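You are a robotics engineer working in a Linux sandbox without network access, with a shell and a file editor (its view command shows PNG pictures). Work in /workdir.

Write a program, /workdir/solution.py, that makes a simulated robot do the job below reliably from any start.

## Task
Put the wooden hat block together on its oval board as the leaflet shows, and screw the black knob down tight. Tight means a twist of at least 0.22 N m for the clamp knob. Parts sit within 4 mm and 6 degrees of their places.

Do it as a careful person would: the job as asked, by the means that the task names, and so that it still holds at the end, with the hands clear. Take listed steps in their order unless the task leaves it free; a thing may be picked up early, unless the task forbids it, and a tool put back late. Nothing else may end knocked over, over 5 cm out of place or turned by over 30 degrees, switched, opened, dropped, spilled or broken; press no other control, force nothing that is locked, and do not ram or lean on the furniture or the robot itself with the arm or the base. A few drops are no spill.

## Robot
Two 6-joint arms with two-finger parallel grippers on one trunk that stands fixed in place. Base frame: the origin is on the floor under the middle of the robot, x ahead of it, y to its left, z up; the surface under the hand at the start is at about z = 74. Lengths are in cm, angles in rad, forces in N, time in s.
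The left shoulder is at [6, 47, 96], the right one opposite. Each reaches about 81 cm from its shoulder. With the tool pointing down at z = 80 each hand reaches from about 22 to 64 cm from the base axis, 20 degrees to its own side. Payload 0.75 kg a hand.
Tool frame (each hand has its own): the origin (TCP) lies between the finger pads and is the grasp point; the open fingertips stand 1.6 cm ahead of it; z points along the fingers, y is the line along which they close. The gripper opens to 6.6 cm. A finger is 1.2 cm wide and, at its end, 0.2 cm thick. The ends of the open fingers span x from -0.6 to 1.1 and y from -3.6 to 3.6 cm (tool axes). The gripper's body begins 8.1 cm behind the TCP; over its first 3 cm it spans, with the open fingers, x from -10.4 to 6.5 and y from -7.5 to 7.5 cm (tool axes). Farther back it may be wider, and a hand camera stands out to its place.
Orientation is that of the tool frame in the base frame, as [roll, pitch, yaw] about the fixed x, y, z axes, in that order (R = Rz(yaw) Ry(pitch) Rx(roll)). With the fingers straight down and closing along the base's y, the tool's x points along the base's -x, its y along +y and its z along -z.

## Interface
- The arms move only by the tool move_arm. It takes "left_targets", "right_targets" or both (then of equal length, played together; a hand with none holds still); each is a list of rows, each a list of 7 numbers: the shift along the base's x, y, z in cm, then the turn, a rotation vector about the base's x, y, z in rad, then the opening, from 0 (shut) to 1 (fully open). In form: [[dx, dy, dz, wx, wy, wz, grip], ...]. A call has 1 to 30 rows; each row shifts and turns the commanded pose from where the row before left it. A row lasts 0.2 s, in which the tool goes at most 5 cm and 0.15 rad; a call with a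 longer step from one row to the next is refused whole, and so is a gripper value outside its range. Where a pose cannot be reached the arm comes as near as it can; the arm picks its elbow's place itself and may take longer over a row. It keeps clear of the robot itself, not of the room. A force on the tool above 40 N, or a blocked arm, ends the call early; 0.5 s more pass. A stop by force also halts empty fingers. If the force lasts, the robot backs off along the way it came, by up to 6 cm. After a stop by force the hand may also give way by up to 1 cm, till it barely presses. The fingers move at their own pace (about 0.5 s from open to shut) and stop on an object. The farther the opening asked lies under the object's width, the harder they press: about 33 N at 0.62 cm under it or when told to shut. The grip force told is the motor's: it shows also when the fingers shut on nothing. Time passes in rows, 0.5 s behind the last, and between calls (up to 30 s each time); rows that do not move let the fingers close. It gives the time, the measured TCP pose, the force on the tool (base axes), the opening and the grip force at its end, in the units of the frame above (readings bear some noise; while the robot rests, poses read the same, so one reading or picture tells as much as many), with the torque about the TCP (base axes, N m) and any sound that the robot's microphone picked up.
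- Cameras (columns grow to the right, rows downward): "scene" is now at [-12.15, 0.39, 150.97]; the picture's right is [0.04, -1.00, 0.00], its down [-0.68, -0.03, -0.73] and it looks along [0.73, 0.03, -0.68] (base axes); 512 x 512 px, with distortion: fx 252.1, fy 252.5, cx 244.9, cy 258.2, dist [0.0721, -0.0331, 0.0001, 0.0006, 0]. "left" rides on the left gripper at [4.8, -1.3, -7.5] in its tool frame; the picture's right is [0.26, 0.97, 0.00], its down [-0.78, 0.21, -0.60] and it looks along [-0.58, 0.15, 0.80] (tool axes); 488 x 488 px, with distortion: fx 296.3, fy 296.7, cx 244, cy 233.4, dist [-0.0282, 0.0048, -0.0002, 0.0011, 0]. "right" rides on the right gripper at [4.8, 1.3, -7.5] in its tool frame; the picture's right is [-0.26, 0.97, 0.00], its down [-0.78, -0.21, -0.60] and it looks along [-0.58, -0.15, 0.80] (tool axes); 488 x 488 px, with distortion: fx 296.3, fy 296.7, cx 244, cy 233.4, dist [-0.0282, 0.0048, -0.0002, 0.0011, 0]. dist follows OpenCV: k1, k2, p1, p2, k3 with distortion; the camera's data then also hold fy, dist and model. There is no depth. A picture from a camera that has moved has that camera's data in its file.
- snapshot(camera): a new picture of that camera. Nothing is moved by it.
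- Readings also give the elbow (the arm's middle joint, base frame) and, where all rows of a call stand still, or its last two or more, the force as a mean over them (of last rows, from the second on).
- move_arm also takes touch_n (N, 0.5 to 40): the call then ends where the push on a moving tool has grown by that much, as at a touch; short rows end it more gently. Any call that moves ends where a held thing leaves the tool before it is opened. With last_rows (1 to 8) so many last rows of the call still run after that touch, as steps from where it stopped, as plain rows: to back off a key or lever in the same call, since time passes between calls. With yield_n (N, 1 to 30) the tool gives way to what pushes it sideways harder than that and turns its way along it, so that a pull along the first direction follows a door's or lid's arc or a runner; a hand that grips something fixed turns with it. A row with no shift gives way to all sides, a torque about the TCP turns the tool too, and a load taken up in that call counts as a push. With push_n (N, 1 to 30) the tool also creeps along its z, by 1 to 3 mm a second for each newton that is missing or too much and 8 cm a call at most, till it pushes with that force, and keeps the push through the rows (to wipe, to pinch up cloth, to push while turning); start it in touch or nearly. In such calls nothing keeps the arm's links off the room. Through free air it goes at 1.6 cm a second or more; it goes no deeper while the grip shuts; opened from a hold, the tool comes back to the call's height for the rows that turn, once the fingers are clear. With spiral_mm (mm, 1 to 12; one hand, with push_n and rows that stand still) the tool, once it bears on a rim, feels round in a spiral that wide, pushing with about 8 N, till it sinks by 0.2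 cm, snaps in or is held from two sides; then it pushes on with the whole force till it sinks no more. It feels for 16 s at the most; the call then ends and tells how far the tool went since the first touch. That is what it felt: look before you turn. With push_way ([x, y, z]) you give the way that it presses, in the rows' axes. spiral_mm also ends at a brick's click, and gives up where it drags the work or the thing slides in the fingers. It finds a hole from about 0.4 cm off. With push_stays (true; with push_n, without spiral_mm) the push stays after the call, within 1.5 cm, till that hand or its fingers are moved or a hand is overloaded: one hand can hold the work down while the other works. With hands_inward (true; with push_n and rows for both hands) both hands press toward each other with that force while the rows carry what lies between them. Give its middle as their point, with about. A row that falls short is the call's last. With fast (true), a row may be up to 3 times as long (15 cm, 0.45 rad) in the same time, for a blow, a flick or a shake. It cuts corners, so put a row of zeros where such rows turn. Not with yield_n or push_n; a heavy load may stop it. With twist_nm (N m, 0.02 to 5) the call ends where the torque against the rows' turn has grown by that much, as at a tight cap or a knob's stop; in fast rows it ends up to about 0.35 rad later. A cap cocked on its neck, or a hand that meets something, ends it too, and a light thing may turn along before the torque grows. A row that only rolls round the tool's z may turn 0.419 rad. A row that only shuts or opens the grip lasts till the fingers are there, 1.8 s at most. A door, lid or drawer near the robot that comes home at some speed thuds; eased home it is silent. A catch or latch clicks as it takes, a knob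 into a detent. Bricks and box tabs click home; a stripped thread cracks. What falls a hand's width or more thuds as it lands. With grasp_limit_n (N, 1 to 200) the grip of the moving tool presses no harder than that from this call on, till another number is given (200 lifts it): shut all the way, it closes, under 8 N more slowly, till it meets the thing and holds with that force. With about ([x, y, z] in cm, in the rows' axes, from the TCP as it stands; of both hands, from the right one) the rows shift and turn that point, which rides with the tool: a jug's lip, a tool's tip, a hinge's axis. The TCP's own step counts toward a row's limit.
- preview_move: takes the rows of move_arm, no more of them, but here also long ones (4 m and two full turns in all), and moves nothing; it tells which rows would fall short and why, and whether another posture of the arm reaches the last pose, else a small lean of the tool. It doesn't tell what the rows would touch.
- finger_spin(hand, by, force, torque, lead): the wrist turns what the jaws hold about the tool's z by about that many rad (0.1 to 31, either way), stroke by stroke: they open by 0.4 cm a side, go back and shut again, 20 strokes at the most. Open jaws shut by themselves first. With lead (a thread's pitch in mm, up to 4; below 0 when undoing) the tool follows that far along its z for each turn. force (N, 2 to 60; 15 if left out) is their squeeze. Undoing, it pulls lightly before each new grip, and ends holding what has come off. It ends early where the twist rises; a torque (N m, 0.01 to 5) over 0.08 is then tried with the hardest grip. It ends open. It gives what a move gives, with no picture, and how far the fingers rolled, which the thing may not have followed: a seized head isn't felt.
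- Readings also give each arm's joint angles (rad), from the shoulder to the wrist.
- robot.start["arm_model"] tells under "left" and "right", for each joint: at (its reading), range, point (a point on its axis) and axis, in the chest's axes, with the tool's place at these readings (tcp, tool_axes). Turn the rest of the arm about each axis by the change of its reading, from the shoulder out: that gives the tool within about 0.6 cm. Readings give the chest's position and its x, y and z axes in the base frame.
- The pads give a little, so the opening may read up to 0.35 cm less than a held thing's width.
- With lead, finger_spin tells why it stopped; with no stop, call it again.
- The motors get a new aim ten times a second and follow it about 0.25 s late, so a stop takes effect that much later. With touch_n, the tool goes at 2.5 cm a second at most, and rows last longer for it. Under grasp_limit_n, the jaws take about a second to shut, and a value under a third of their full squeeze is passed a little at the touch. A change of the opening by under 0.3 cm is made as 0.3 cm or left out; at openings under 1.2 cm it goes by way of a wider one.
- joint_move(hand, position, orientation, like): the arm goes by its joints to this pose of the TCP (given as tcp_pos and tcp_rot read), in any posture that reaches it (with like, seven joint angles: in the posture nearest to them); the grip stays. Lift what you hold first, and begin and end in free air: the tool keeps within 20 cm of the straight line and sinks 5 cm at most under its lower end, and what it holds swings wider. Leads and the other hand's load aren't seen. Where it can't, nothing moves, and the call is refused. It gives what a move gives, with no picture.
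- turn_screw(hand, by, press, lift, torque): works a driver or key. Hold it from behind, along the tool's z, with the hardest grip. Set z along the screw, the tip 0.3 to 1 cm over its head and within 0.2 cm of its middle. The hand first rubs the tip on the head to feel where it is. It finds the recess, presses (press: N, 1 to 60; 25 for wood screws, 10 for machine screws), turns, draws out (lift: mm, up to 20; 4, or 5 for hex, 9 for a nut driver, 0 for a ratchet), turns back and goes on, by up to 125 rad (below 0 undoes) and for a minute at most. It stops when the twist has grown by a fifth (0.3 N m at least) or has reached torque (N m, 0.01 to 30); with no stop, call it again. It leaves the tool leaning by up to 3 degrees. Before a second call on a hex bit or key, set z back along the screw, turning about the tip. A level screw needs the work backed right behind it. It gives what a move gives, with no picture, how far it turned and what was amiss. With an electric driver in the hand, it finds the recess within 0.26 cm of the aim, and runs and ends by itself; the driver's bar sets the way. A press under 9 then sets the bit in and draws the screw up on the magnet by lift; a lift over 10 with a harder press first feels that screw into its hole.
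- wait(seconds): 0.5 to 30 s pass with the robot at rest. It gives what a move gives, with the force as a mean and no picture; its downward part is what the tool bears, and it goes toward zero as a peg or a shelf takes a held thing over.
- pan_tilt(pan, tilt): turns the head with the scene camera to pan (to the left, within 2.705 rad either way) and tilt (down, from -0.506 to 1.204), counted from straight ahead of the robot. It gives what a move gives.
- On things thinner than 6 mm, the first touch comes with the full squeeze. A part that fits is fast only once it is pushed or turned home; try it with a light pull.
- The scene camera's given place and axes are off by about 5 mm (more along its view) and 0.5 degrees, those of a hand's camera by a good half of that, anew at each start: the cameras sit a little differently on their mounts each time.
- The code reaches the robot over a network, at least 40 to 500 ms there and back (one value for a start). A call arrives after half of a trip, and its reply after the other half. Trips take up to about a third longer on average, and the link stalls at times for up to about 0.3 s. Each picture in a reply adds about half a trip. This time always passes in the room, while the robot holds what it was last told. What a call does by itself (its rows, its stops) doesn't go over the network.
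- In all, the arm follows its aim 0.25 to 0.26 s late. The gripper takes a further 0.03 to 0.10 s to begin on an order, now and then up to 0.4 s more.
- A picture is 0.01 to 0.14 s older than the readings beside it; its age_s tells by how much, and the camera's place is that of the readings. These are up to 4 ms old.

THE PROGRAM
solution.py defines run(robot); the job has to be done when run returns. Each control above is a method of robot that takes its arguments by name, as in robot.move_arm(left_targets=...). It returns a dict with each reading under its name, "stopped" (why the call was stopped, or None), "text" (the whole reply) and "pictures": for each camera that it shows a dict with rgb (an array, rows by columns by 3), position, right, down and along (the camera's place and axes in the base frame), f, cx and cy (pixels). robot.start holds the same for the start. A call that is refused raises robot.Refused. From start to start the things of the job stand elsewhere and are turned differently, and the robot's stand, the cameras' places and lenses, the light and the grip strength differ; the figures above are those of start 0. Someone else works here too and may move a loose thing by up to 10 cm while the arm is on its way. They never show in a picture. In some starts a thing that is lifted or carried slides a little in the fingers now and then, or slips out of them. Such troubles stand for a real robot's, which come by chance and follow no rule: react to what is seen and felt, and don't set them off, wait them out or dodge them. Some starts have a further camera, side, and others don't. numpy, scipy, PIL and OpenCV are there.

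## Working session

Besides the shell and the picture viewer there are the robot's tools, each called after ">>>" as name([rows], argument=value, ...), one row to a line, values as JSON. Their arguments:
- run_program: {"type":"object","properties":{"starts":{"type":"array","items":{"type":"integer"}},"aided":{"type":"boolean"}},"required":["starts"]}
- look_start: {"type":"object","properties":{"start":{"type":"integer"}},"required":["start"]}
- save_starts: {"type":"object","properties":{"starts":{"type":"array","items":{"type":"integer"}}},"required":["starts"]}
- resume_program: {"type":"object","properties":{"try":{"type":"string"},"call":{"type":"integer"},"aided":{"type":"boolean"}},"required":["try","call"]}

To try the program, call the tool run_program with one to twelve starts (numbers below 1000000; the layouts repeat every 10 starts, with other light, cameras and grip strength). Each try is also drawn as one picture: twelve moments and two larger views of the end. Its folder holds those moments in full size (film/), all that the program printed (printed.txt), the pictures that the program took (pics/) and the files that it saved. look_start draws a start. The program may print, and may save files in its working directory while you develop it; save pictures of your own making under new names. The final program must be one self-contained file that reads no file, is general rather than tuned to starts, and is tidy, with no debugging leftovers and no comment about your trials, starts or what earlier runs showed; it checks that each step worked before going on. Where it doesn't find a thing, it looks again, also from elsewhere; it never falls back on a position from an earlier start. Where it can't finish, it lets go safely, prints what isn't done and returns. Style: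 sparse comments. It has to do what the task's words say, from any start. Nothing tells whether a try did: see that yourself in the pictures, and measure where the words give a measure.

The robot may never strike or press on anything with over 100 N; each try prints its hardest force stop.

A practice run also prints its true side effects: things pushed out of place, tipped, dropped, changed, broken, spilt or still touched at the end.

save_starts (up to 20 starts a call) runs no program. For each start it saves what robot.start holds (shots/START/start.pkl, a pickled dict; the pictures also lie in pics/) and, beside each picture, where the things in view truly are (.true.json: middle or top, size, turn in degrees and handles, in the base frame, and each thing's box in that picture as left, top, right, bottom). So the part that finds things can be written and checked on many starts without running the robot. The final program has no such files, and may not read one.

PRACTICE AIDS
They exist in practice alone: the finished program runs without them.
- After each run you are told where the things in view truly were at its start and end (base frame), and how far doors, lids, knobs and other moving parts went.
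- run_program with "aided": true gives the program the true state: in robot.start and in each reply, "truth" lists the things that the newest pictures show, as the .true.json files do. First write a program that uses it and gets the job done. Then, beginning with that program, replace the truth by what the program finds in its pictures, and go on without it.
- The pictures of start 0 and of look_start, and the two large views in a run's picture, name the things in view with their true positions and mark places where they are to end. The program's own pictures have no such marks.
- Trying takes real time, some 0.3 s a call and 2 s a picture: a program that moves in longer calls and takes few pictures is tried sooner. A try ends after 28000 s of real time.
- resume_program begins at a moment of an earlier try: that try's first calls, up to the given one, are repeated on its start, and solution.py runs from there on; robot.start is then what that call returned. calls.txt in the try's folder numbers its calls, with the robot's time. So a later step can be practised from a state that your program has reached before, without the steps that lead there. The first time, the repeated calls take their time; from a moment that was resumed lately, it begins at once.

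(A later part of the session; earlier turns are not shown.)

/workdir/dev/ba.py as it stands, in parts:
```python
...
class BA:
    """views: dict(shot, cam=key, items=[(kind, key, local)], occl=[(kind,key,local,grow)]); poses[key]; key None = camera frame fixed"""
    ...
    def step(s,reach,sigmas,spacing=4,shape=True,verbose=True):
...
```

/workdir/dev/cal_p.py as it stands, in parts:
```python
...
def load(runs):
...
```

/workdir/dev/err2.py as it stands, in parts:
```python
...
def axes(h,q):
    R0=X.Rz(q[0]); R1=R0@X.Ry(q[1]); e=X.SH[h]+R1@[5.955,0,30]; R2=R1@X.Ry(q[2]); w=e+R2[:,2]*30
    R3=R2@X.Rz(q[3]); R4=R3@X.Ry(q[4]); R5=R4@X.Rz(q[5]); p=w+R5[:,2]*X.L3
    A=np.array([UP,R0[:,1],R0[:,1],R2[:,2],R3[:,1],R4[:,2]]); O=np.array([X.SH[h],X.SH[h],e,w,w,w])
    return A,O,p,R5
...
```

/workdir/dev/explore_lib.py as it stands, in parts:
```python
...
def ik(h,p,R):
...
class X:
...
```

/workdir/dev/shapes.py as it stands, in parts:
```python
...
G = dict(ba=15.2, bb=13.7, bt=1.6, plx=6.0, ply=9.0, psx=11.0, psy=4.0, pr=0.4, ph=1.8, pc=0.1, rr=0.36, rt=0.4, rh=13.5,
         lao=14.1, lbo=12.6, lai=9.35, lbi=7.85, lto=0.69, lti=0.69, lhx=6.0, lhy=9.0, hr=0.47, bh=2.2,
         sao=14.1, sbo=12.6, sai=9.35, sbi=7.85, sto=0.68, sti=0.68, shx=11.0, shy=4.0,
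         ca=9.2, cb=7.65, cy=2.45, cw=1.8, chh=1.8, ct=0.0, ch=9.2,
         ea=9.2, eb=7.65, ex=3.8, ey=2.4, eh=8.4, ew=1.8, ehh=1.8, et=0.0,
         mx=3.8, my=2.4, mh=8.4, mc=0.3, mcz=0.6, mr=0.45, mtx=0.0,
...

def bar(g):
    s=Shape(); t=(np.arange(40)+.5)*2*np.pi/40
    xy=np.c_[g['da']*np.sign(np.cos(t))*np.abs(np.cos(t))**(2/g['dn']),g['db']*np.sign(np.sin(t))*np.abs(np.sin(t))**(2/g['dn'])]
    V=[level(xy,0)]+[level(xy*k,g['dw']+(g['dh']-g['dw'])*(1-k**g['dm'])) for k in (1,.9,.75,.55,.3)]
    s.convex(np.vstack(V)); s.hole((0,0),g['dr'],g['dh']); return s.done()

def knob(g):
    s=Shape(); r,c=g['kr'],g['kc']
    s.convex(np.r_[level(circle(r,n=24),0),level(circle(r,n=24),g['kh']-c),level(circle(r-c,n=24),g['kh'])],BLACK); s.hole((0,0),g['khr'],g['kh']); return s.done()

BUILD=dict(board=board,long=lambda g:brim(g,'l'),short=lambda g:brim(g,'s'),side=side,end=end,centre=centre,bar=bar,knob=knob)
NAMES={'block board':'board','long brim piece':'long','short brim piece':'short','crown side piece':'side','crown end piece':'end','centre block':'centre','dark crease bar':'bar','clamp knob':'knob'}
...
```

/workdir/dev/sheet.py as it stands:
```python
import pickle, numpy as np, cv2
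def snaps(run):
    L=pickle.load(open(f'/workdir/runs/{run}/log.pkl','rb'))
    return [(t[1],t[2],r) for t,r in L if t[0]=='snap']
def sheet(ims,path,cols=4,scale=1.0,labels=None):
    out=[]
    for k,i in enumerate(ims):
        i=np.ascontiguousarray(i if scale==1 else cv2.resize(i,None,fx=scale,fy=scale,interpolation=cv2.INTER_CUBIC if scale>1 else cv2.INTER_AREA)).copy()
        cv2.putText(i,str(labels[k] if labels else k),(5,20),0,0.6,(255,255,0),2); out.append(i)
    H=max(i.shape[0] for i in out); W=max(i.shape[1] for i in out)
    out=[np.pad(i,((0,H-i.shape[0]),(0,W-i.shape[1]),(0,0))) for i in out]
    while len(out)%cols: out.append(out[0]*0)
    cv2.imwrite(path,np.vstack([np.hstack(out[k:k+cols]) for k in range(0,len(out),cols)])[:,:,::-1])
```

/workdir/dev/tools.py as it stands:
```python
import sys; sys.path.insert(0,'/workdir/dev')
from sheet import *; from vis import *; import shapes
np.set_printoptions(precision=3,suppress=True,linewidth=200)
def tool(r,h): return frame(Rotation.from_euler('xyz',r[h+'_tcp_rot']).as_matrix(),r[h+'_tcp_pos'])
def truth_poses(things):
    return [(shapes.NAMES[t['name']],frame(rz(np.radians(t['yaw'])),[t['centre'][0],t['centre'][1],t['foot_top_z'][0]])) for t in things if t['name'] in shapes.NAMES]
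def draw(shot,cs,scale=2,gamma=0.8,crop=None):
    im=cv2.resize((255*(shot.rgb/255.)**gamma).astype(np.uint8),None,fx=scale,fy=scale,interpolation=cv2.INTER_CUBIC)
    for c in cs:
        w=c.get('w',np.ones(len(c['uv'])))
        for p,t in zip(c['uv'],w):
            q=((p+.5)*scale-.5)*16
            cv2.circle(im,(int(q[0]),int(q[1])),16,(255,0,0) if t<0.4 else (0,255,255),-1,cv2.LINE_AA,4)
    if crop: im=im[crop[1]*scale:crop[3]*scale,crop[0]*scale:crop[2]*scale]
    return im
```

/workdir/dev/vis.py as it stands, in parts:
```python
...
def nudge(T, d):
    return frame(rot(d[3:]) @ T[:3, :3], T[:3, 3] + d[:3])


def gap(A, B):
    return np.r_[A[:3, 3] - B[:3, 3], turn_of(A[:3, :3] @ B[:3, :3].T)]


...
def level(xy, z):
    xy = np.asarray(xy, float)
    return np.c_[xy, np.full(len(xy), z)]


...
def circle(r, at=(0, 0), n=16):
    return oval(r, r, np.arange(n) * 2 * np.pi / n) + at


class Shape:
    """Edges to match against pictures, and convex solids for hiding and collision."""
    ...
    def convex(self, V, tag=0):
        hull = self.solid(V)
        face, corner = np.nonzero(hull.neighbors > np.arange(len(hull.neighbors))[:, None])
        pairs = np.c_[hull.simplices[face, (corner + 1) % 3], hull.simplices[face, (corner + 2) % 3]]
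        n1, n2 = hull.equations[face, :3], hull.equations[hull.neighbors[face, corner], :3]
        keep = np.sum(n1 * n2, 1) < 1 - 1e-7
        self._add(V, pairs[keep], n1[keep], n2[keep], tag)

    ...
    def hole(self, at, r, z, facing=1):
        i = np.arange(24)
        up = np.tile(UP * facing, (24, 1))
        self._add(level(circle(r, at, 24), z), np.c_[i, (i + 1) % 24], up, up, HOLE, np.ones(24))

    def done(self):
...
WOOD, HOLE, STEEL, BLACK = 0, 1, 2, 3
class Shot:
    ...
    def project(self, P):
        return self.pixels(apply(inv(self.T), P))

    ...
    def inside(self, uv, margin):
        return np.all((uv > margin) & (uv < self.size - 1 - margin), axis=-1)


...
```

>>> run_program(starts=[8], aided=true)

```text
start 8: the program ran to its end; ended at 327 s after 140 calls; force stops 0; side effects: none; picture: runs/007_start8/film.png
truly, at the start (base frame, cm): block board middle [42.3, 15.1, 80.8], turned -91.0 degrees; long brim piece middle [30.6, 44.7, 75.1], turned -86.0 degrees; long brim piece middle [31.3, -15.1, 75.1], turned -100.0 degrees; short brim piece middle [40.9, 41.7, 75.1], turned -177.0 degrees; short brim piece middle [51.4, -8.0, 75.1], turned 99.0 degrees; crown side piece middle [61.6, 48.1, 78.6], turned 96.0 degrees; crown side piece middle [55.4, -23.1, 78.6], turned -98.0 degrees; crown end piece middle [61.9, 25.4, 78.2], turned -63.0 degrees; crown end piece middle [75.8, -22.8, 78.2], turned -170.0 degrees; centre block middle [44.7, -27.7, 78.2], turned 56.0 degrees; dark crease bar middle [52.6, 48.4, 75.0], turned -92.0 degrees; clamp knob middle [39.5, 63.9, 75.0], turned -178.0 degrees
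truly, at the end (base frame, cm): block board middle [42.3, 15.1, 80.8], turned -91.0 degrees; long brim piece middle [30.6, 44.7, 75.1], turned -86.0 degrees; long brim piece middle [31.3, -15.1, 75.1], turned -100.0 degrees; short brim piece middle [40.9, 41.7, 75.1], turned -177.0 degrees; short brim piece middle [51.4, -8.0, 75.1], turned 99.0 degrees; crown side piece middle [61.6, 48.1, 78.6], turned 96.0 degrees; crown side piece middle [55.4, -23.1, 78.6], turned -98.0 degrees; crown end piece middle [61.9, 25.4, 78.2], turned -63.0 degrees; crown end piece middle [75.8, -22.8, 78.2], turned -170.0 degrees; centre block middle [44.7, -27.7, 78.2], turned 56.0 degrees; dark crease bar middle [52.6, 48.4, 75.0], turned -92.0 degrees; clamp knob middle [39.5, 63.9, 75.0], turned -178.0 degrees
q0 [-0.684  0.582  1.394 -0.     1.166  0.016] s [ 1.  1.  1.  1. -1.  1.] [  0.     14.203  11.066  -0.    -25.268   0.   ]
2/1/4 mean [  2.3   0.7   5.3   5.1 -12.    0.7] sd [0.8 1.9 3.4 1.2 3.8 2.7] pos sd mm [0.26 0.28 0.5 ] 18.6
small mean [ 1.6 -1.2  3.6  6.1 -9.8 -1.7] sd [1.1 1.8 2.6 1.4 3.1 1.3] pos sd mm [0.31 0.26 0.75] 32.4
0hold mean [  1.1  -0.8   8.3   5.8 -13.8  -0.9] sd [1.7 2.1 3.5 2.4 4.  2.8] pos sd mm [0.22 0.48 0.33] 43.5
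decay mean [ -0.8 -13.7   0.3   3.9  -8.3  -5.1] sd [1.1 1.8 2.8 1.9 2.9 1.7] pos sd mm [0.49 0.81 0.86] 82.6
descent 2 dq [  0.8  15.1  10.2  -0.1 -24.8   1.8] [0.5 1.2 2.5 0.  1.9 1. ] dp [  0.35   0.23 -10.22] [0.29 0.34 0.34]
descent 5 dq [  0.6  15.8   9.2   0.5 -24.1   1. ] [0.2 1.6 2.6 0.8 1.9 0.7] dp [  0.45   0.13 -10.25] [0.39 0.33 0.39]
descent 10 dq [  0.2  14.6  10.7   0.1 -24.8   0.3] [0.4 1.7 1.9 0.4 1.9 0.5] dp [  0.1    0.12 -10.08] [0.33 0.25 0.52]
q0 [-0.67   0.653  1.195 -0.131  0.858  0.293] s [ 1.  1.  1. -1. -1.  1.] [  0.     11.08   14.816  -3.041 -25.669   4.581]
2/1/4 mean [  0.5  -0.1   1.9   3.2 -11.5  -5.3] sd [1.  2.3 4.8 2.  4.8 3. ] pos sd mm [0.44 0.34 0.56] 175.2
small mean [-0.1 -1.6  0.6  4.2 -9.7 -8.9] sd [0.8 1.5 4.8 1.8 4.7 2. ] pos sd mm [0.51 0.45 1.36] 189.2
0hold mean [  0.1  -4.6  10.4   1.2 -17.9  -2.7] sd [0.9 2.3 5.1 2.4 4.7 1.7] pos sd mm [0.39 0.27 0.62] 200.2
decay mean [ -2.5 -20.2   3.2   5.9 -15.1  -8.1] sd [0.3 1.4 2.5 1.7 1.5 3.3] pos sd mm [0.33 0.36 0.53] 239.3
descent 2 dq [ -0.   10.9  11.7  -2.5 -22.6   3.8] [0.4 1.  2.9 1.1 2.6 0.9] dp [ 0.22 -0.18 -9.02] [0.25 0.28 0.65]
descent 5 dq [  0.1  10.8  12.7  -2.9 -24.    4.5] [0.6 1.7 3.4 1.6 3.5 2.7] dp [ 0.25 -0.15 -9.23] [0.38 0.38 1.59]
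descent 10 dq [ -0.2  10.9   9.8  -1.  -19.6   1.9] [0.6 1.8 3.6 2.3 4.  2.8] dp [ 0.22 -0.12 -8.58] [0.38 0.25 0.78]
left hand would fall short: row 1 (row 1: joint 2 at its end (1 is at the shoulder); short by 40.6 cm and 0.0 rad; no clear posture reaches the last pose from here) [51.946  7.97  88.866] [51.84  7.97 88.83]
left go [ 25.  40. 108.] err [ 0.49 -0.19  0.22] [-0.32 -0.32 -0.44] F [2.8, -1.8, 1.9] stop None t 316.6
left go [ 20.  70. 110.] err [-0.24 -0.16 -0.24] [-0.23  0.39  0.38] F [-2.0, -3.7, -5.1] stop None t 319.8
right go [ 25. -40. 108.] err [0.33 0.2  0.8 ] [ 0.56 -0.13  0.15] F [3.5, 2.1, 2.5] stop None t 322.0
right go [ 20. -70. 110.] err [-0.5   0.28 -0.57] [ 0.45  0.26 -0.21] F [-2.0, 4.0, -3.2] stop None t 325.2
```

```bash
cd /workdir; cut -c1-260 runs/007_start8/printed.txt | head -22; python - <<'E'
import sys; sys.path.insert(0,'dev')
from sheet import *
S=snaps('007_start8'); sheet([r['pictures'][c]['rgb'] for c,t,r in S],'/tmp/a.png',2,1.5)
E
```

```text
q0 [-0.684  0.582  1.394 -0.     1.166  0.016] s [ 1.  1.  1.  1. -1.  1.] [  0.     14.203  11.066  -0.    -25.268   0.   ]
2/1/4 mean [  2.3   0.7   5.3   5.1 -12.    0.7] sd [0.8 1.9 3.4 1.2 3.8 2.7] pos sd mm [0.26 0.28 0.5 ] 18.6
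small mean [ 1.6 -1.2  3.6  6.1 -9.8 -1.7] sd [1.1 1.8 2.6 1.4 3.1 1.3] pos sd mm [0.31 0.26 0.75] 32.4
0hold mean [  1.1  -0.8   8.3   5.8 -13.8  -0.9] sd [1.7 2.1 3.5 2.4 4.  2.8] pos sd mm [0.22 0.48 0.33] 43.5
decay mean [ -0.8 -13.7   0.3   3.9  -8.3  -5.1] sd [1.1 1.8 2.8 1.9 2.9 1.7] pos sd mm [0.49 0.81 0.86] 82.6
descent 2 dq [  0.8  15.1  10.2  -0.1 -24.8   1.8] [0.5 1.2 2.5 0.  1.9 1. ] dp [  0.35   0.23 -10.22] [0.29 0.34 0.34]
descent 5 dq [  0.6  15.8   9.2   0.5 -24.1   1. ] [0.2 1.6 2.6 0.8 1.9 0.7] dp [  0.45   0.13 -10.25] [0.39 0.33 0.39]
descent 10 dq [  0.2  14.6  10.7   0.1 -24.8   0.3] [0.4 1.7 1.9 0.4 1.9 0.5] dp [  0.1    0.12 -10.08] [0.33 0.25 0.52]
q0 [-0.67   0.653  1.195 -0.131  0.858  0.293] s [ 1.  1.  1. -1. -1.  1.] [  0.     11.08   14.816  -3.041 -25.669   4.581]
2/1/4 mean [  0.5  -0.1   1.9   3.2 -11.5  -5.3] sd [1.  2.3 4.8 2.  4.8 3. ] pos sd mm [0.44 0.34 0.56] 175.2
small mean [-0.1 -1.6  0.6  4.2 -9.7 -8.9] sd [0.8 1.5 4.8 1.8 4.7 2. ] pos sd mm [0.51 0.45 1.36] 189.2
0hold mean [  0.1  -4.6  10.4   1.2 -17.9  -2.7] sd [0.9 2.3 5.1 2.4 4.7 1.7] pos sd mm [0.39 0.27 0.62] 200.2
decay mean [ -2.5 -20.2   3.2   5.9 -15.1  -8.1] sd [0.3 1.4 2.5 1.7 1.5 3.3] pos sd mm [0.33 0.36 0.53] 239.3
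descent 2 dq [ -0.   10.9  11.7  -2.5 -22.6   3.8] [0.4 1.  2.9 1.1 2.6 0.9] dp [ 0.22 -0.18 -9.02] [0.25 0.28 0.65]
descent 5 dq [  0.1  10.8  12.7  -2.9 -24.    4.5] [0.6 1.7 3.4 1.6 3.5 2.7] dp [ 0.25 -0.15 -9.23] [0.38 0.38 1.59]
descent 10 dq [ -0.2  10.9   9.8  -1.  -19.6   1.9] [0.6 1.8 3.6 2.3 4.  2.8] dp [ 0.22 -0.12 -8.58] [0.38 0.25 0.78]
left hand would fall short: row 1 (row 1: joint 2 at its end (1 is at the shoulder); short by 40.6 cm and 0.0 rad; no clear posture reaches the last pose from here) [51.946  7.97  88.866] [51.84  7.97 88.83]
left go [ 25.  40. 108.] err [ 0.49 -0.19  0.22] [-0.32 -0.32 -0.44] F [2.8, -1.8, 1.9] stop None t 316.6
left go [ 20.  70. 110.] err [-0.24 -0.16 -0.24] [-0.23  0.39  0.38] F [-2.0, -3.7, -5.1] stop None t 319.8
right go [ 25. -40. 108.] err [0.33 0.2  0.8 ] [ 0.56 -0.13  0.15] F [3.5, 2.1, 2.5] stop None t 322.0
right go [ 20. -70. 110.] err [-0.5   0.28 -0.57] [ 0.45  0.26 -0.21] F [-2.0, 4.0, -3.2] stop None t 325.2
```

View /tmp/a.png

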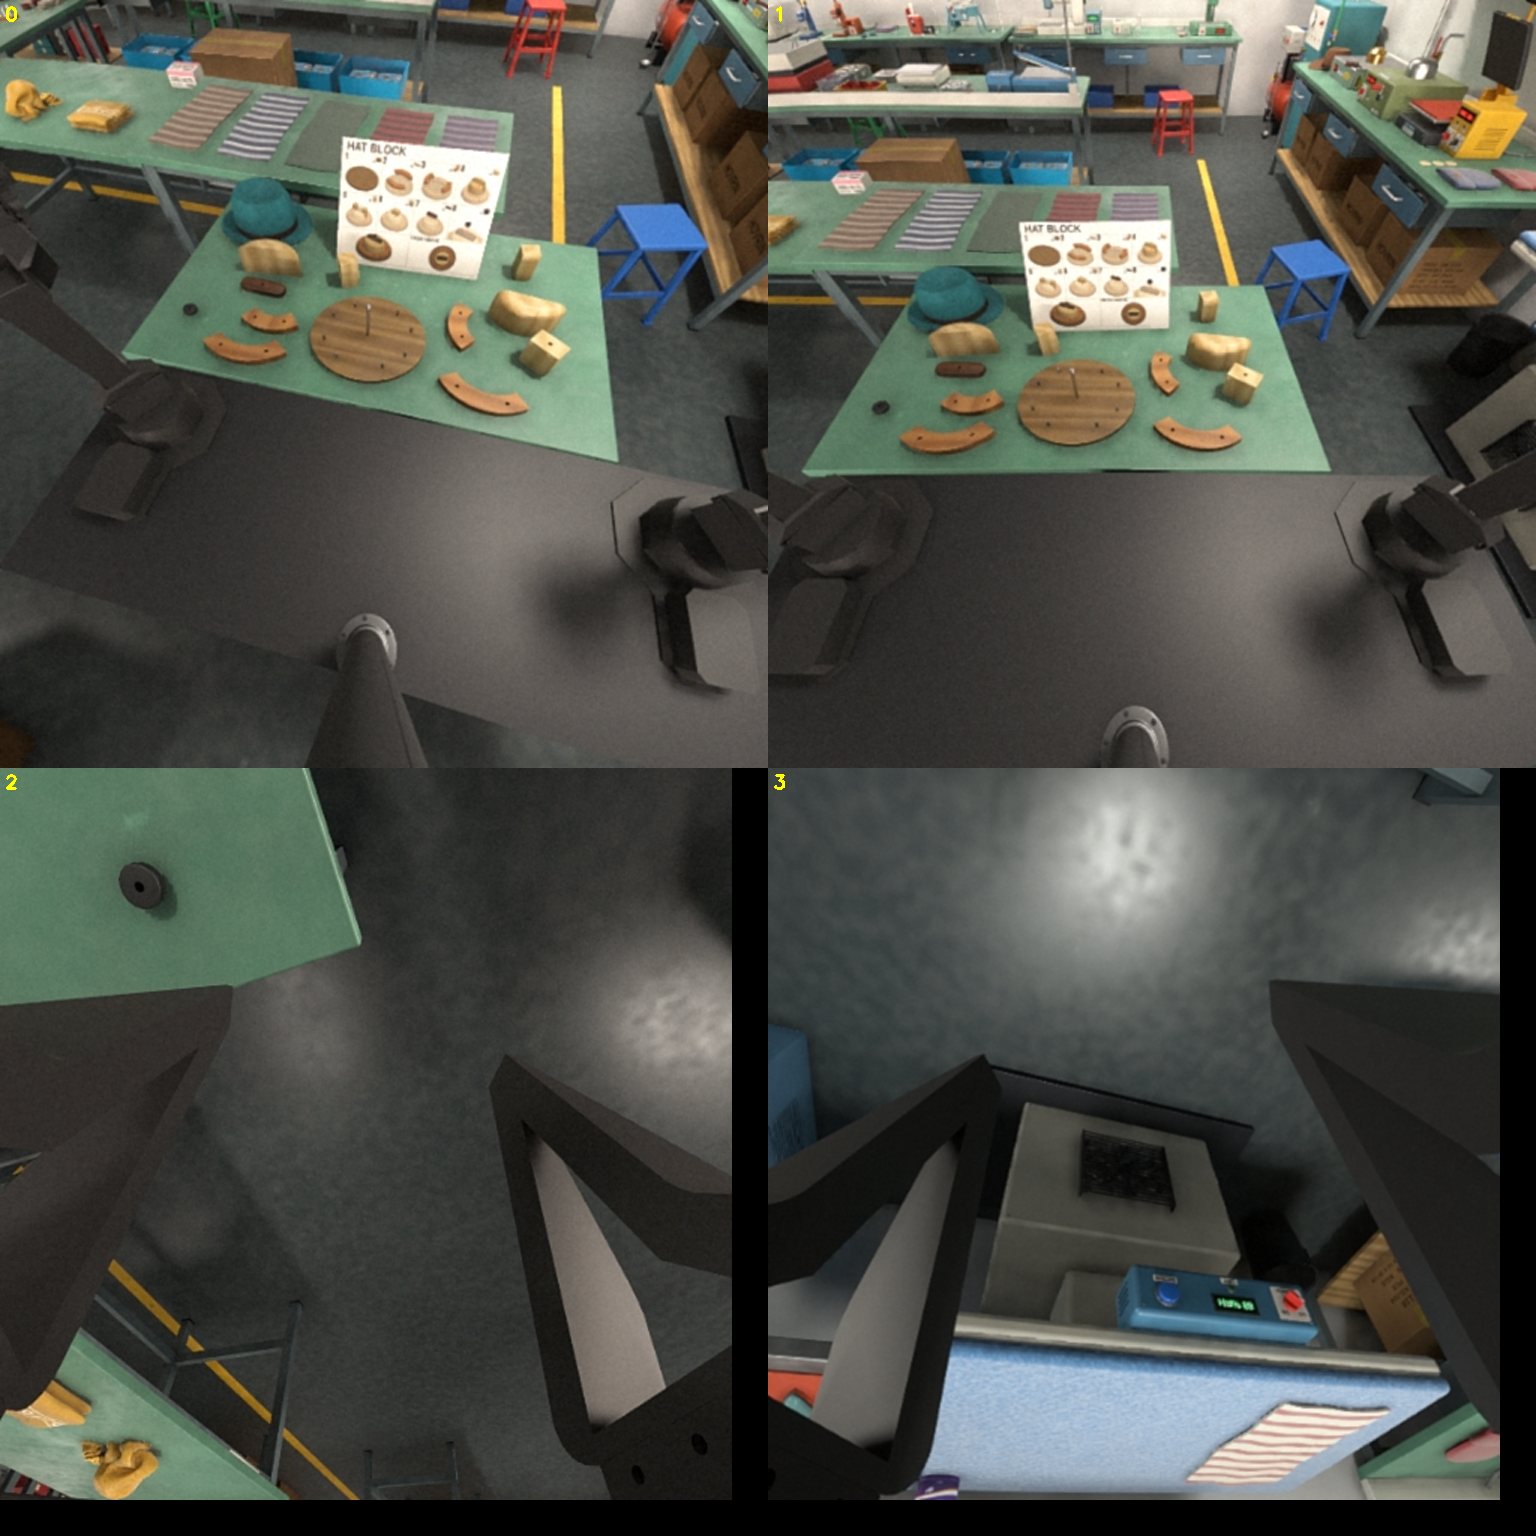

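```bash
cd /workdir; python - <<'E'
import re
s=open('dev/shapes.py').read()
a=s.index('def bar(g):'); b=s.index('BUILD=dict')
s=s[:a]+'''def bar(g):
    s=Shape(); t=(np.arange(40)+.5)*2*np.pi/40
    u=np.c_[np.sign(np.cos(t))*np.abs(np.cos(t))**(2/g['dn']),np.sign(np.sin(t))*np.abs(np.sin(t))**(2/g['dn'])]
    V=[level(u*[g['da']-d,g['db']-d],z) for z,d in ((0,g['d0']),(g['dz1'],0),(g['dz2'],g['d2']))]+[level(u*[g['da'],g['db']]*.45,g['dh'])]
    s.convex(np.vstack(V)); s.hole((0,0),g['dr'],g['dh']); return s.done()

def knob(g):
    s=Shape(); r,c=g['kr'],g['kc']
    s.convex(np.r_[level(circle(r,n=24),g['kz']),level(circle(r,n=24),g['kh']-c),level(circle(r-c,n=24),g['kh'])],BLACK); s.hole((0,0),g['khr'],g['kh']); return s.done()

'''+s[b:]
open('dev/shapes.py','w').write(s)
E
cat > dev/cal_p3.py <<'E'
from cal_p import *
import json
shapes.G.update(json.load(open('dev/g.json'))); shapes.G.update(da=6.6,db=2.35,d0=0.15,dz1=1.2,dz2=1.8,d2=0.1,kz=0.7)
views,poses,priors=load(['004_start0'])
P2=pickle.load(open('dev/poses2.pkl','rb')); poses.update({k:v for k,v in P2.items() if k in poses})
# camera priors from the joint-offset model
import explore_lib as X
from err2lib import axes
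par={'left':np.array([18,-11,10,-52,38,-2,32,5,-6])/1000,'right':np.array([1,5,-3,1,-19,65,-14,-6,5])/1000}
for v in views:
    h=v['hand']; Tr=tool(v['r'],h); q=X.ik(h,Tr[:3,3],Tr[:3,:3]); x=par[h]
    A,O,p,R=axes(h,q); d=np.c_[np.r_[np.cross(A,p-O).T,A.T],np.eye(6)[:,:3]*30]@x
    T=nudge(Tr,d)@poses[('mount',v['run'],h)]; poses[v['cam']]=T.copy(); priors[v['cam']]=(T,[.12]*3+[.005]*3)
for k in priors:
    if k[0]=='obj' and k[2]>0: priors[k]=(priors[k][0],[.12,.12,1e-4,1e-5,1e-5,.006])
g=dict(shapes.G)
free=[k for k in g if k[0]!='f' and k not in('ba','bb','rh','bh','ch','eh','mh','dh','kh','mx','my','dw','dm')]
def extra(g):
    out=[]
    for k,sz in (('long',(21.7,7.5)),('short',(6.7,15.7)),('side',(17.3,5.2)),('end',(5.4,4.8)),('bar',(13.2,4.7)),('knob',(3.6,3.6))):
        V=shapes.BUILD[k](g).V; out+=list((np.ptp(V,axis=0)[:2]-sz)/0.04)
    return out
b=BA(g,free,views,poses,priors,dict(pc=.05,mc=.2,mcz=.3,kc=.1,dn=2,d0=.1,d2=.1,dz1=.3,dz2=.1,kz=.3),extra)
b.step(10,[5,4,3],shape=False)
for a in ((8,[4,3]),(8,[3,2]),(6,[2,1.5]),(5,[1.5,1]),(5,[1.2,1]),(5,[1,.8])): b.step(*a,spacing=4)
print({k:round(float(b.g[k]),3) for k in free}); print(np.array(extra(b.g))*.04)
json.dump({k:round(float(v),4) for k,v in b.g.items()},open('dev/g3.json','w'))
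from collections import defaultdict
st=defaultdict(list)
for v in views:
    for c in v['cs']:
        for tag in set(c['tag']):
            m=c['tag']==tag; st[c['kind'],int(tag)].append(np.c_[c['w'],c['res']][m])
for k,a in st.items():
    a=np.vstack(a); print(k,len(a),'inl',(a[:,0]>.4).mean().round(2),'rms',np.sqrt((a[:,0]*a[:,1]**2).sum()/a[:,0].sum()).round(2))
for h in par:
    E=np.array([gap(poses[v['cam']],priors[v['cam']][0]) for v in views if v['hand']==h]); print(h,E.mean(0)*[10,10,10,1e3,1e3,1e3],E.std(0)*[10,10,10,1e3,1e3,1e3])
sel=[(7,(150,60,330,240)),(9,(150,60,330,240)),(12,(90,40,380,220)),(14,(160,0,340,230)),(16,(90,40,380,220)),(62,(150,70,330,250))]
sheet([draw(views[i]['shot'],views[i]['cs'],3,.6,cr) for i,cr in sel],'/tmp/a.png',3,0.7)
E
sed -n '1,2p;4,8p' dev/err2.py > dev/err2lib.py; time python dev/cal_p3.py
```

```text
n 29396 inl 0.971 rms 0.701
n 29430 inl 0.972 rms 0.645
n 29345 inl 0.967 rms 0.56
n 29415 inl 0.959 rms 0.518
n 29434 inl 0.944 rms 0.459
n 29458 inl 0.944 rms 0.454
n 29457 inl 0.931 rms 0.423
{'bt': 1.56, 'plx': 5.93, 'ply': 8.721, 'psx': 10.684, 'psy': 4.024, 'pr': 0.373, 'ph': 1.622, 'pc': 0.114, 'rr': 0.389, 'rt': 0.367, 'lao': 14.07, 'lbo': 12.645, 'lai': 9.411, 'lbi': 7.962, 'lto': 0.691, 'lti': 0.696, 'lhx': 5.917, 'lhy': 8.843, 'hr': 0.453, 'sao': 14.052, 'sbo': 12.539, 'sai': 9.31, 'sbi': 7.861, 'sto': 0.677, 'sti': 0.673, 'shx': 10.681, 'shy': 4.024, 'ca': 9.143, 'cb': 7.589, 'cy': 2.366, 'cw': 2.345, 'chh': 2.606, 'ct': 0.131, 'ea': 9.21, 'eb': 7.691, 'ex': 3.816, 'ey': 2.396, 'ew': 2.096, 'ehh': 2.712, 'et': 0.224, 'mc': 0.401, 'mcz': 1.408, 'mr': 0.477, 'mtx': 0.014, 'da': 6.637, 'db': 2.358, 'dn': 4.038, 'dr': 0.478, 'kr': 1.81, 'kc': 0.125, 'khr': 0.426, 'd0': 0.052, 'dz1': 1.328, 'dz2': 1.811, 'd2': 0.131, 'kz':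 0.76}
[-0.02   0.042  0.075  0.017  0.075  0.023 -0.006 -0.007  0.054  0.009  0.021  0.021]
('board', 0) 2086 inl 0.99 rms 0.43
('board', 2) 2385 inl 0.92 rms 0.52
('short', 0) 5716 inl 0.95 rms 0.31
('short', 1) 921 inl 1.0 rms 0.34
('end', 0) 2133 inl 0.95 rms 0.36
('long', 0) 5139 inl 0.94 rms 0.45
('long', 1) 661 inl 1.0 rms 0.4
('side', 0) 3807 inl 0.85 rms 0.44
('bar', 0) 1843 inl 0.96 rms 0.51
('bar', 1) 212 inl 1.0 rms 0.36
('knob', 1) 167 inl 1.0 rms 0.36
('knob', 3) 1592 inl 0.87 rms 0.63
('centre', 0) 2558 inl 0.9 rms 0.37
('centre', 1) 237 inl 0.99 rms 0.27
left [-0.17   0.254 -0.311 -2.087  2.047 -0.364] [0.387 0.717 0.727 2.742 3.036 1.079]
right [ 0.035 -0.069  0.151 -0.586 -1.541 -0.667] [0.435 0.502 0.456 2.389 2.182 2.112]
real	0m9.147s
user	0m9.919s
sys	0m0.453s
```

View /tmp/a.png

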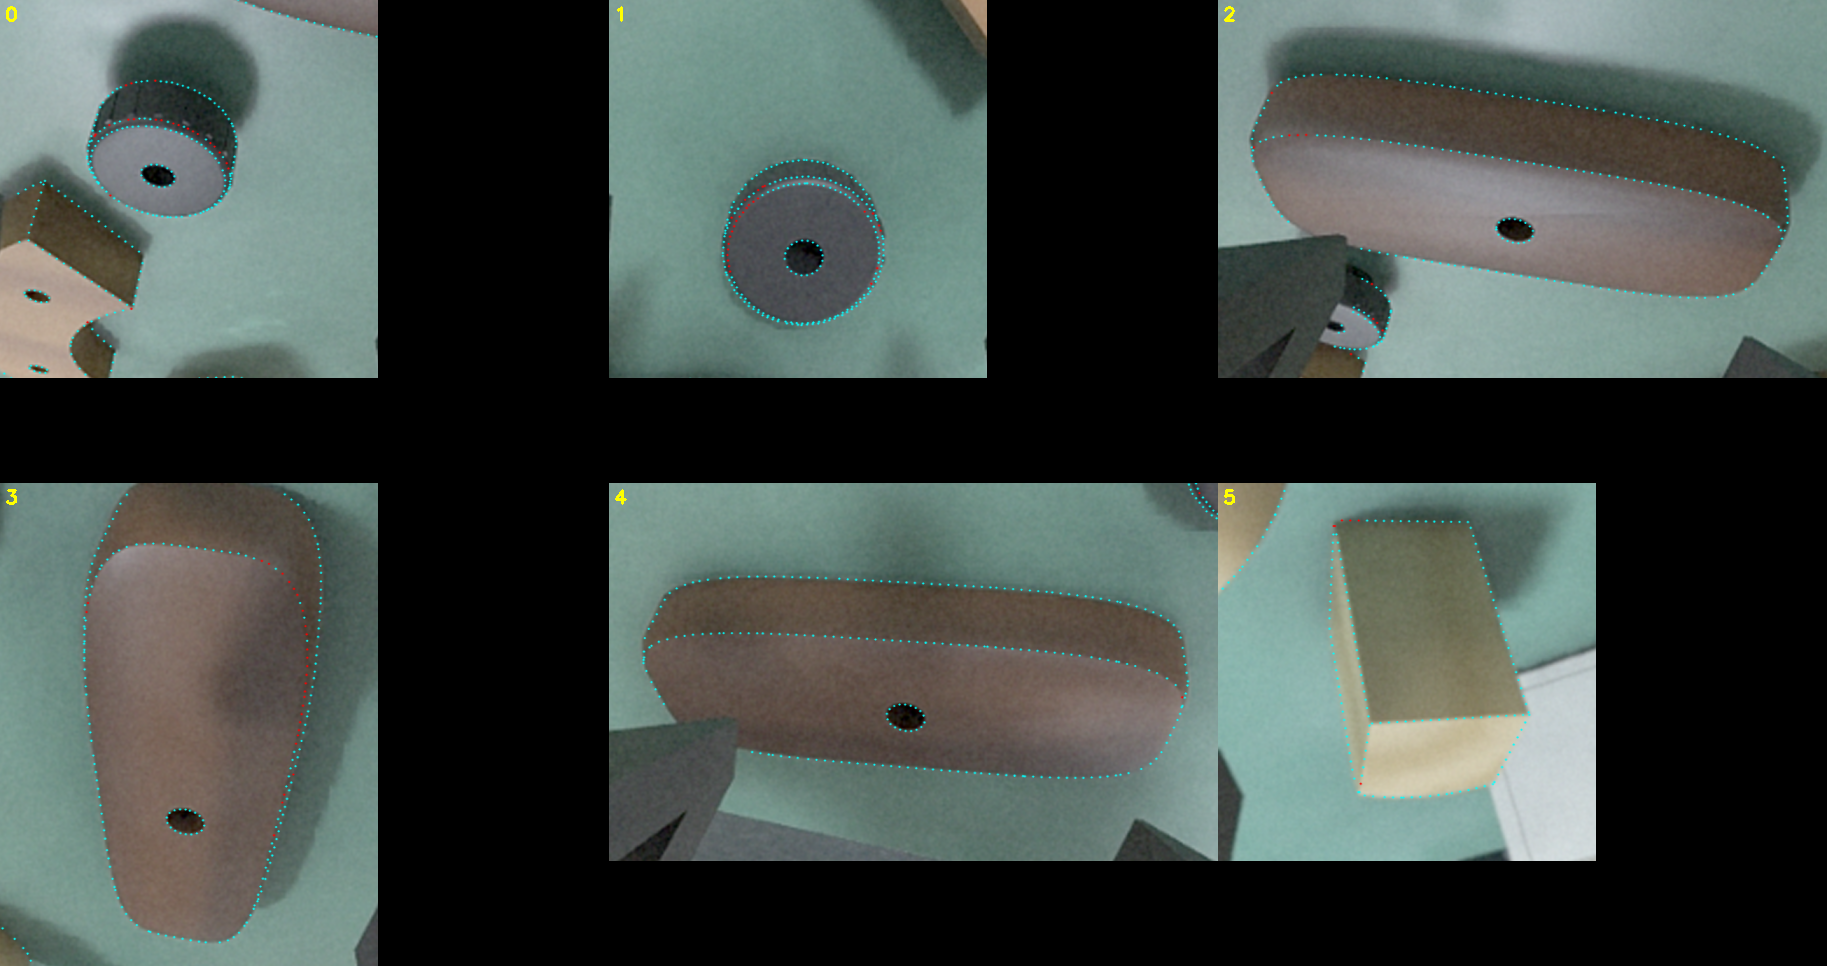

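>>> save_starts(starts=[10,11,12,13,14,15,16,17,18,19,20,21,22,23,24,25,26,27,28,29])

```text
shots/10: start.pkl, pics/000_scene.true.json, pics/000_right.true.json, pics/000_left.true.json
shots/11: start.pkl, pics/000_scene.true.json, pics/000_right.true.json, pics/000_left.true.json
shots/12: start.pkl, pics/000_scene.true.json, pics/000_right.true.json, pics/000_left.true.json
shots/13: start.pkl, pics/000_scene.true.json, pics/000_right.true.json, pics/000_left.true.json
shots/14: start.pkl, pics/000_scene.true.json, pics/000_right.true.json, pics/000_left.true.json
shots/15: start.pkl, pics/000_scene.true.json, pics/000_right.true.json, pics/000_left.true.json
shots/16: start.pkl, pics/000_scene.true.json, pics/000_right.true.json, pics/000_left.true.json
shots/17: start.pkl, pics/000_scene.true.json, pics/000_right.true.json, pics/000_left.true.json
shots/18: start.pkl, pics/000_scene.true.json, pics/000_right.true.json, pics/000_left.true.json
shots/19: start.pkl, pics/000_scene.true.json, pics/000_right.true.json, pics/000_left.true.json
shots/20: start.pkl, pics/000_scene.true.json, pics/000_right.true.json, pics/000_left.true.json
shots/21: start.pkl, pics/000_scene.true.json, pics/000_right.true.json, pics/000_left.true.json
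shots/22: start.pkl, pics/000_scene.true.json, pics/000_right.true.json, pics/000_left.true.json
shots/23: start.pkl, pics/000_scene.true.json, pics/000_right.true.json, pics/000_left.true.json
shots/24: start.pkl, pics/000_scene.true.json, pics/000_right.true.json, pics/000_left.true.json
shots/25: start.pkl, pics/000_scene.true.json, pics/000_right.true.json, pics/000_left.true.json
shots/26: start.pkl, pics/000_scene.true.json, pics/000_right.true.json, pics/000_left.true.json
shots/27: start.pkl, pics/000_scene.true.json, pics/000_right.true.json, pics/000_left.true.json
shots/28: start.pkl, pics/000_scene.true.json, pics/000_right.true.json, pics/000_left.true.json
shots/29: start.pkl, pics/000_scene.true.json, pics/000_right.true.json, pics/000_left.true.json
```

```bash
cd /workdir; cat > /tmp/c.py <<'E'
import sys; sys.path.insert(0,'/workdir/dev')
from tools import *
import json,glob
ims=[]
for i in range(30):
    r=pickle.load(open(f'shots/{i}/start.pkl','rb')); out=[]
    for c in ('scene','left','right'):
        im=np.log(cv2.GaussianBlur(r['pictures'][c]['rgb'].astype(np.float32),(0,0),1)+8)
        sh=Shot(r['pictures'][c]); g=np.mgrid[28:70:1,-35:55:1].reshape(2,-1).T; uv=sh.project(level(g,74)); uv=uv[sh.inside(uv,3)].astype(int)
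        L=im[uv[:,1],uv[:,0]]; green=L[:,1]-(L[:,0]+L[:,2])/2; warm=L[:,0]-(L[:,1]+L[:,2])/2
        m=(green>.12)&(warm<-.1); w=warm>.12
        out.append('%5.2f %5.2f %3.0f | %4.2f %5.2f'%(np.median(warm[m]),np.median(green[m]),np.exp(np.median(L[m,1])),np.median(warm[w]) if w.any() else 0,np.median(green[w]) if w.any() else 0))
    t=json.load(open(glob.glob(f'shots/{i}/pics/*scene*.true.json')[0]))['things']
    print(i,'  ||  '.join(out),list(r['pictures'])[3:],t[0]['centre'],t[0]['yaw'],t[0]['size'][0],[x['name'] for x in t[12:]])
    if i>=10 and i<22: ims.append(r['pictures']['scene']['rgb'][40:400])
sheet(ims,'/tmp/a.png',4,0.9)
E
python /tmp/c.py 2>&1 | grep -v Warn
```

```text
0 -0.25  0.21 118 | 0.34  0.04  ||  -0.32  0.24 116 | 0.24  0.03  ||  -0.34  0.21 130 | 0.23  0.07 [] [46.6, 10.0, 80.8] 170.0 30.4 []
1 -0.25  0.22 117 | 0.34  0.05  ||  -0.23  0.23 128 | 0.35  0.03  ||  -0.20  0.19 133 | 0.37  0.04 [] [45.5, 0.0, 80.8] -90.0 30.4 []
2 -0.19  0.24 113 | 0.39  0.07  ||  -0.22  0.24 105 | 0.35  0.04  ||  -0.19  0.24 124 | 0.40  0.07 [] [42.1, 6.5, 80.8] -177.0 30.4 []
3 -0.15  0.24 143 | 0.43  0.08  ||  -0.16  0.25 108 | 0.40  0.06  ||  -0.13  0.23 124 | 0.43  0.06 [] [48.7, 4.5, 80.8] -91.0 30.4 []
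4 -0.25  0.23 129 | 0.34  0.06  ||  -0.21  0.24 112 | 0.37  0.04  ||  -0.28  0.23 138 | 0.33  0.08 [] [45.5, 0.0, 80.8] -90.0 30.4 ['leaflet']
5 -0.20  0.22 125 | 0.39  0.06  ||  -0.19  0.24  99 | 0.41  0.05  ||  -0.22  0.23 136 | 0.35  0.07 [] [49.6, 6.3, 80.8] -88.0 30.4 []
6 -0.19  0.22 142 | 0.39  0.06  ||  -0.21  0.25 120 | 0.37  0.06  ||  -0.20  0.21 140 | 0.37  0.05 [] [44.5, 7.6, 80.8] -91.0 30.4 []
7 -0.18  0.24  91 | 0.40  0.07  ||  -0.21  0.25  84 | 0.37  0.06  ||  -0.17  0.23 138 | 0.40  0.06 [] [48.0, -3.2, 80.8] 177.0 30.4 []
8 -0.15  0.23 155 | 0.42  0.07  ||  -0.16  0.25 111 | 0.40  0.05  ||  -0.19  0.23 140 | 0.36  0.09 [] [42.3, 15.1, 80.8] -91.0 30.4 []
9 -0.27  0.21 100 | 0.32  0.04  ||  -0.27  0.24 131 | 0.29  0.04  ||  -0.23  0.20 136 | 0.29  0.07 [] [50.5, 15.0, 80.8] -90.0 30.4 []
10 -0.30  0.23 137 | 0.28  0.07  ||  -0.29  0.25 101 | 0.31  0.06  ||  -0.23  0.22 121 | 0.34  0.07 [] [46.6, 10.0, 80.8] 170.0 30.4 []
11 -0.24  0.21 130 | 0.35  0.04  ||  -0.27  0.24 120 | 0.31  0.04  ||  -0.25  0.21 130 | 0.32  0.06 [] [45.5, 0.0, 80.8] -90.0 30.4 []
12 -0.19  0.25 109 | 0.38  0.08  ||  -0.24  0.27 102 | 0.34  0.08  ||  -0.23  0.25 141 | 0.34  0.10 [] [42.1, 6.5, 80.8] -177.0 30.4 []
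13 -0.18  0.23 115 | 0.40  0.06  ||  -0.25  0.24 106 | 0.34  0.06  ||  -0.22  0.21 138 | 0.36  0.08 [] [48.7, 4.5, 80.8] -91.0 30.4 []
14 -0.24  0.25 121 | 0.35  0.08  ||  -0.27  0.26 113 | 0.31  0.06  ||  -0.23  0.23 123 | 0.34  0.08 [] [45.5, 0.0, 80.8] -90.0 30.4 []
15 -0.15  0.25 144 | 0.44  0.08  ||  -0.16  0.26 129 | 0.41  0.07  ||  -0.19  0.24 139 | 0.36  0.09 [] [49.6, 6.3, 80.8] -88.0 30.4 []
16 -0.23  0.22 139 | 0.36  0.07  ||  -0.15  0.24 119 | 0.43  0.05  ||  -0.18  0.23 133 | 0.39  0.07 [] [44.5, 7.6, 80.8] -91.0 30.4 []
17 -0.19  0.22 117 | 0.38  0.05  ||  -0.24  0.23 101 | 0.32  0.05  ||  -0.24  0.21 139 | 0.36  0.06 [] [48.0, -3.2, 80.8] 177.0 30.4 ['leaflet']
18 -0.23  0.22 166 | 0.34  0.08  ||  -0.30  0.26 144 | 0.28  0.06  ||  -0.24  0.23 169 | 0.32  0.09 [] [42.3, 15.1, 80.8] -91.0 30.4 []
19 -0.31  0.22 131 | 0.28  0.06  ||  -0.34  0.24 116 | 0.25  0.05  ||  -0.33  0.22 136 | 0.23  0.07 [] [50.5, 15.0, 80.8] -90.0 30.4 []
20 -0.16  0.23 150 | 0.41  0.08  ||  -0.13  0.25 121 | 0.43  0.05  ||  -0.16  0.21 163 | 0.40  0.07 [] [46.6, 10.0, 80.8] 170.0 30.4 []
21 -0.22  0.26 151 | 0.35  0.09  ||  -0.20  0.25 119 | 0.40  0.06  ||  -0.16  0.23 149 | 0.39  0.07 [] [45.5, 0.0, 80.8] -90.0 30.4 []
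22 -0.16  0.21 149 | 0.41  0.06  ||  -0.18  0.24 107 | 0.42  0.05  ||  -0.15  0.22 144 | 0.44  0.06 [] [42.1, 6.5, 80.8] -177.0 30.4 []
23 -0.23  0.22 107 | 0.37  0.06  ||  -0.26  0.23 118 | 0.33  0.04  ||  -0.21  0.19 125 | 0.36  0.03 [] [48.7, 4.5, 80.8] -91.0 30.4 []
24 -0.25  0.24 149 | 0.32  0.08  ||  -0.23  0.24 111 | 0.34  0.05  ||  -0.22  0.21 155 | 0.35  0.06 [] [45.5, 0.0, 80.8] -90.0 30.4 []
25 -0.18  0.21 149 | 0.39  0.05  ||  -0.22  0.24 160 | 0.38  0.06  ||  -0.17  0.20 166 | 0.40  0.05 [] [49.6, 6.3, 80.8] -88.0 30.4 []
26 -0.24  0.24 141 | 0.35  0.08  ||  -0.18  0.24 118 | 0.39  0.05  ||  -0.23  0.22 154 | 0.34  0.06 [] [44.5, 7.6, 80.8] -91.0 30.4 []
27 -0.22  0.25 128 | 0.35  0.08  ||  -0.23  0.24 128 | 0.32  0.05  ||  -0.20  0.24 147 | 0.39  0.09 [] [48.0, -3.2, 80.8] 177.0 30.4 []
28 -0.28  0.24 138 | 0.29  0.07  ||  -0.22  0.25 124 | 0.32  0.05  ||  -0.16  0.22 125 | 0.38  0.06 [] [42.3, 15.1, 80.8] -91.0 30.4 ['leaflet']
29 -0.15  0.25 121 | 0.43  0.08  ||  -0.20  0.27 112 | 0.41  0.09  ||  -0.18  0.25 113 | 0.36  0.10 [] [50.5, 15.0, 80.8] -90.0 30.4 []
```

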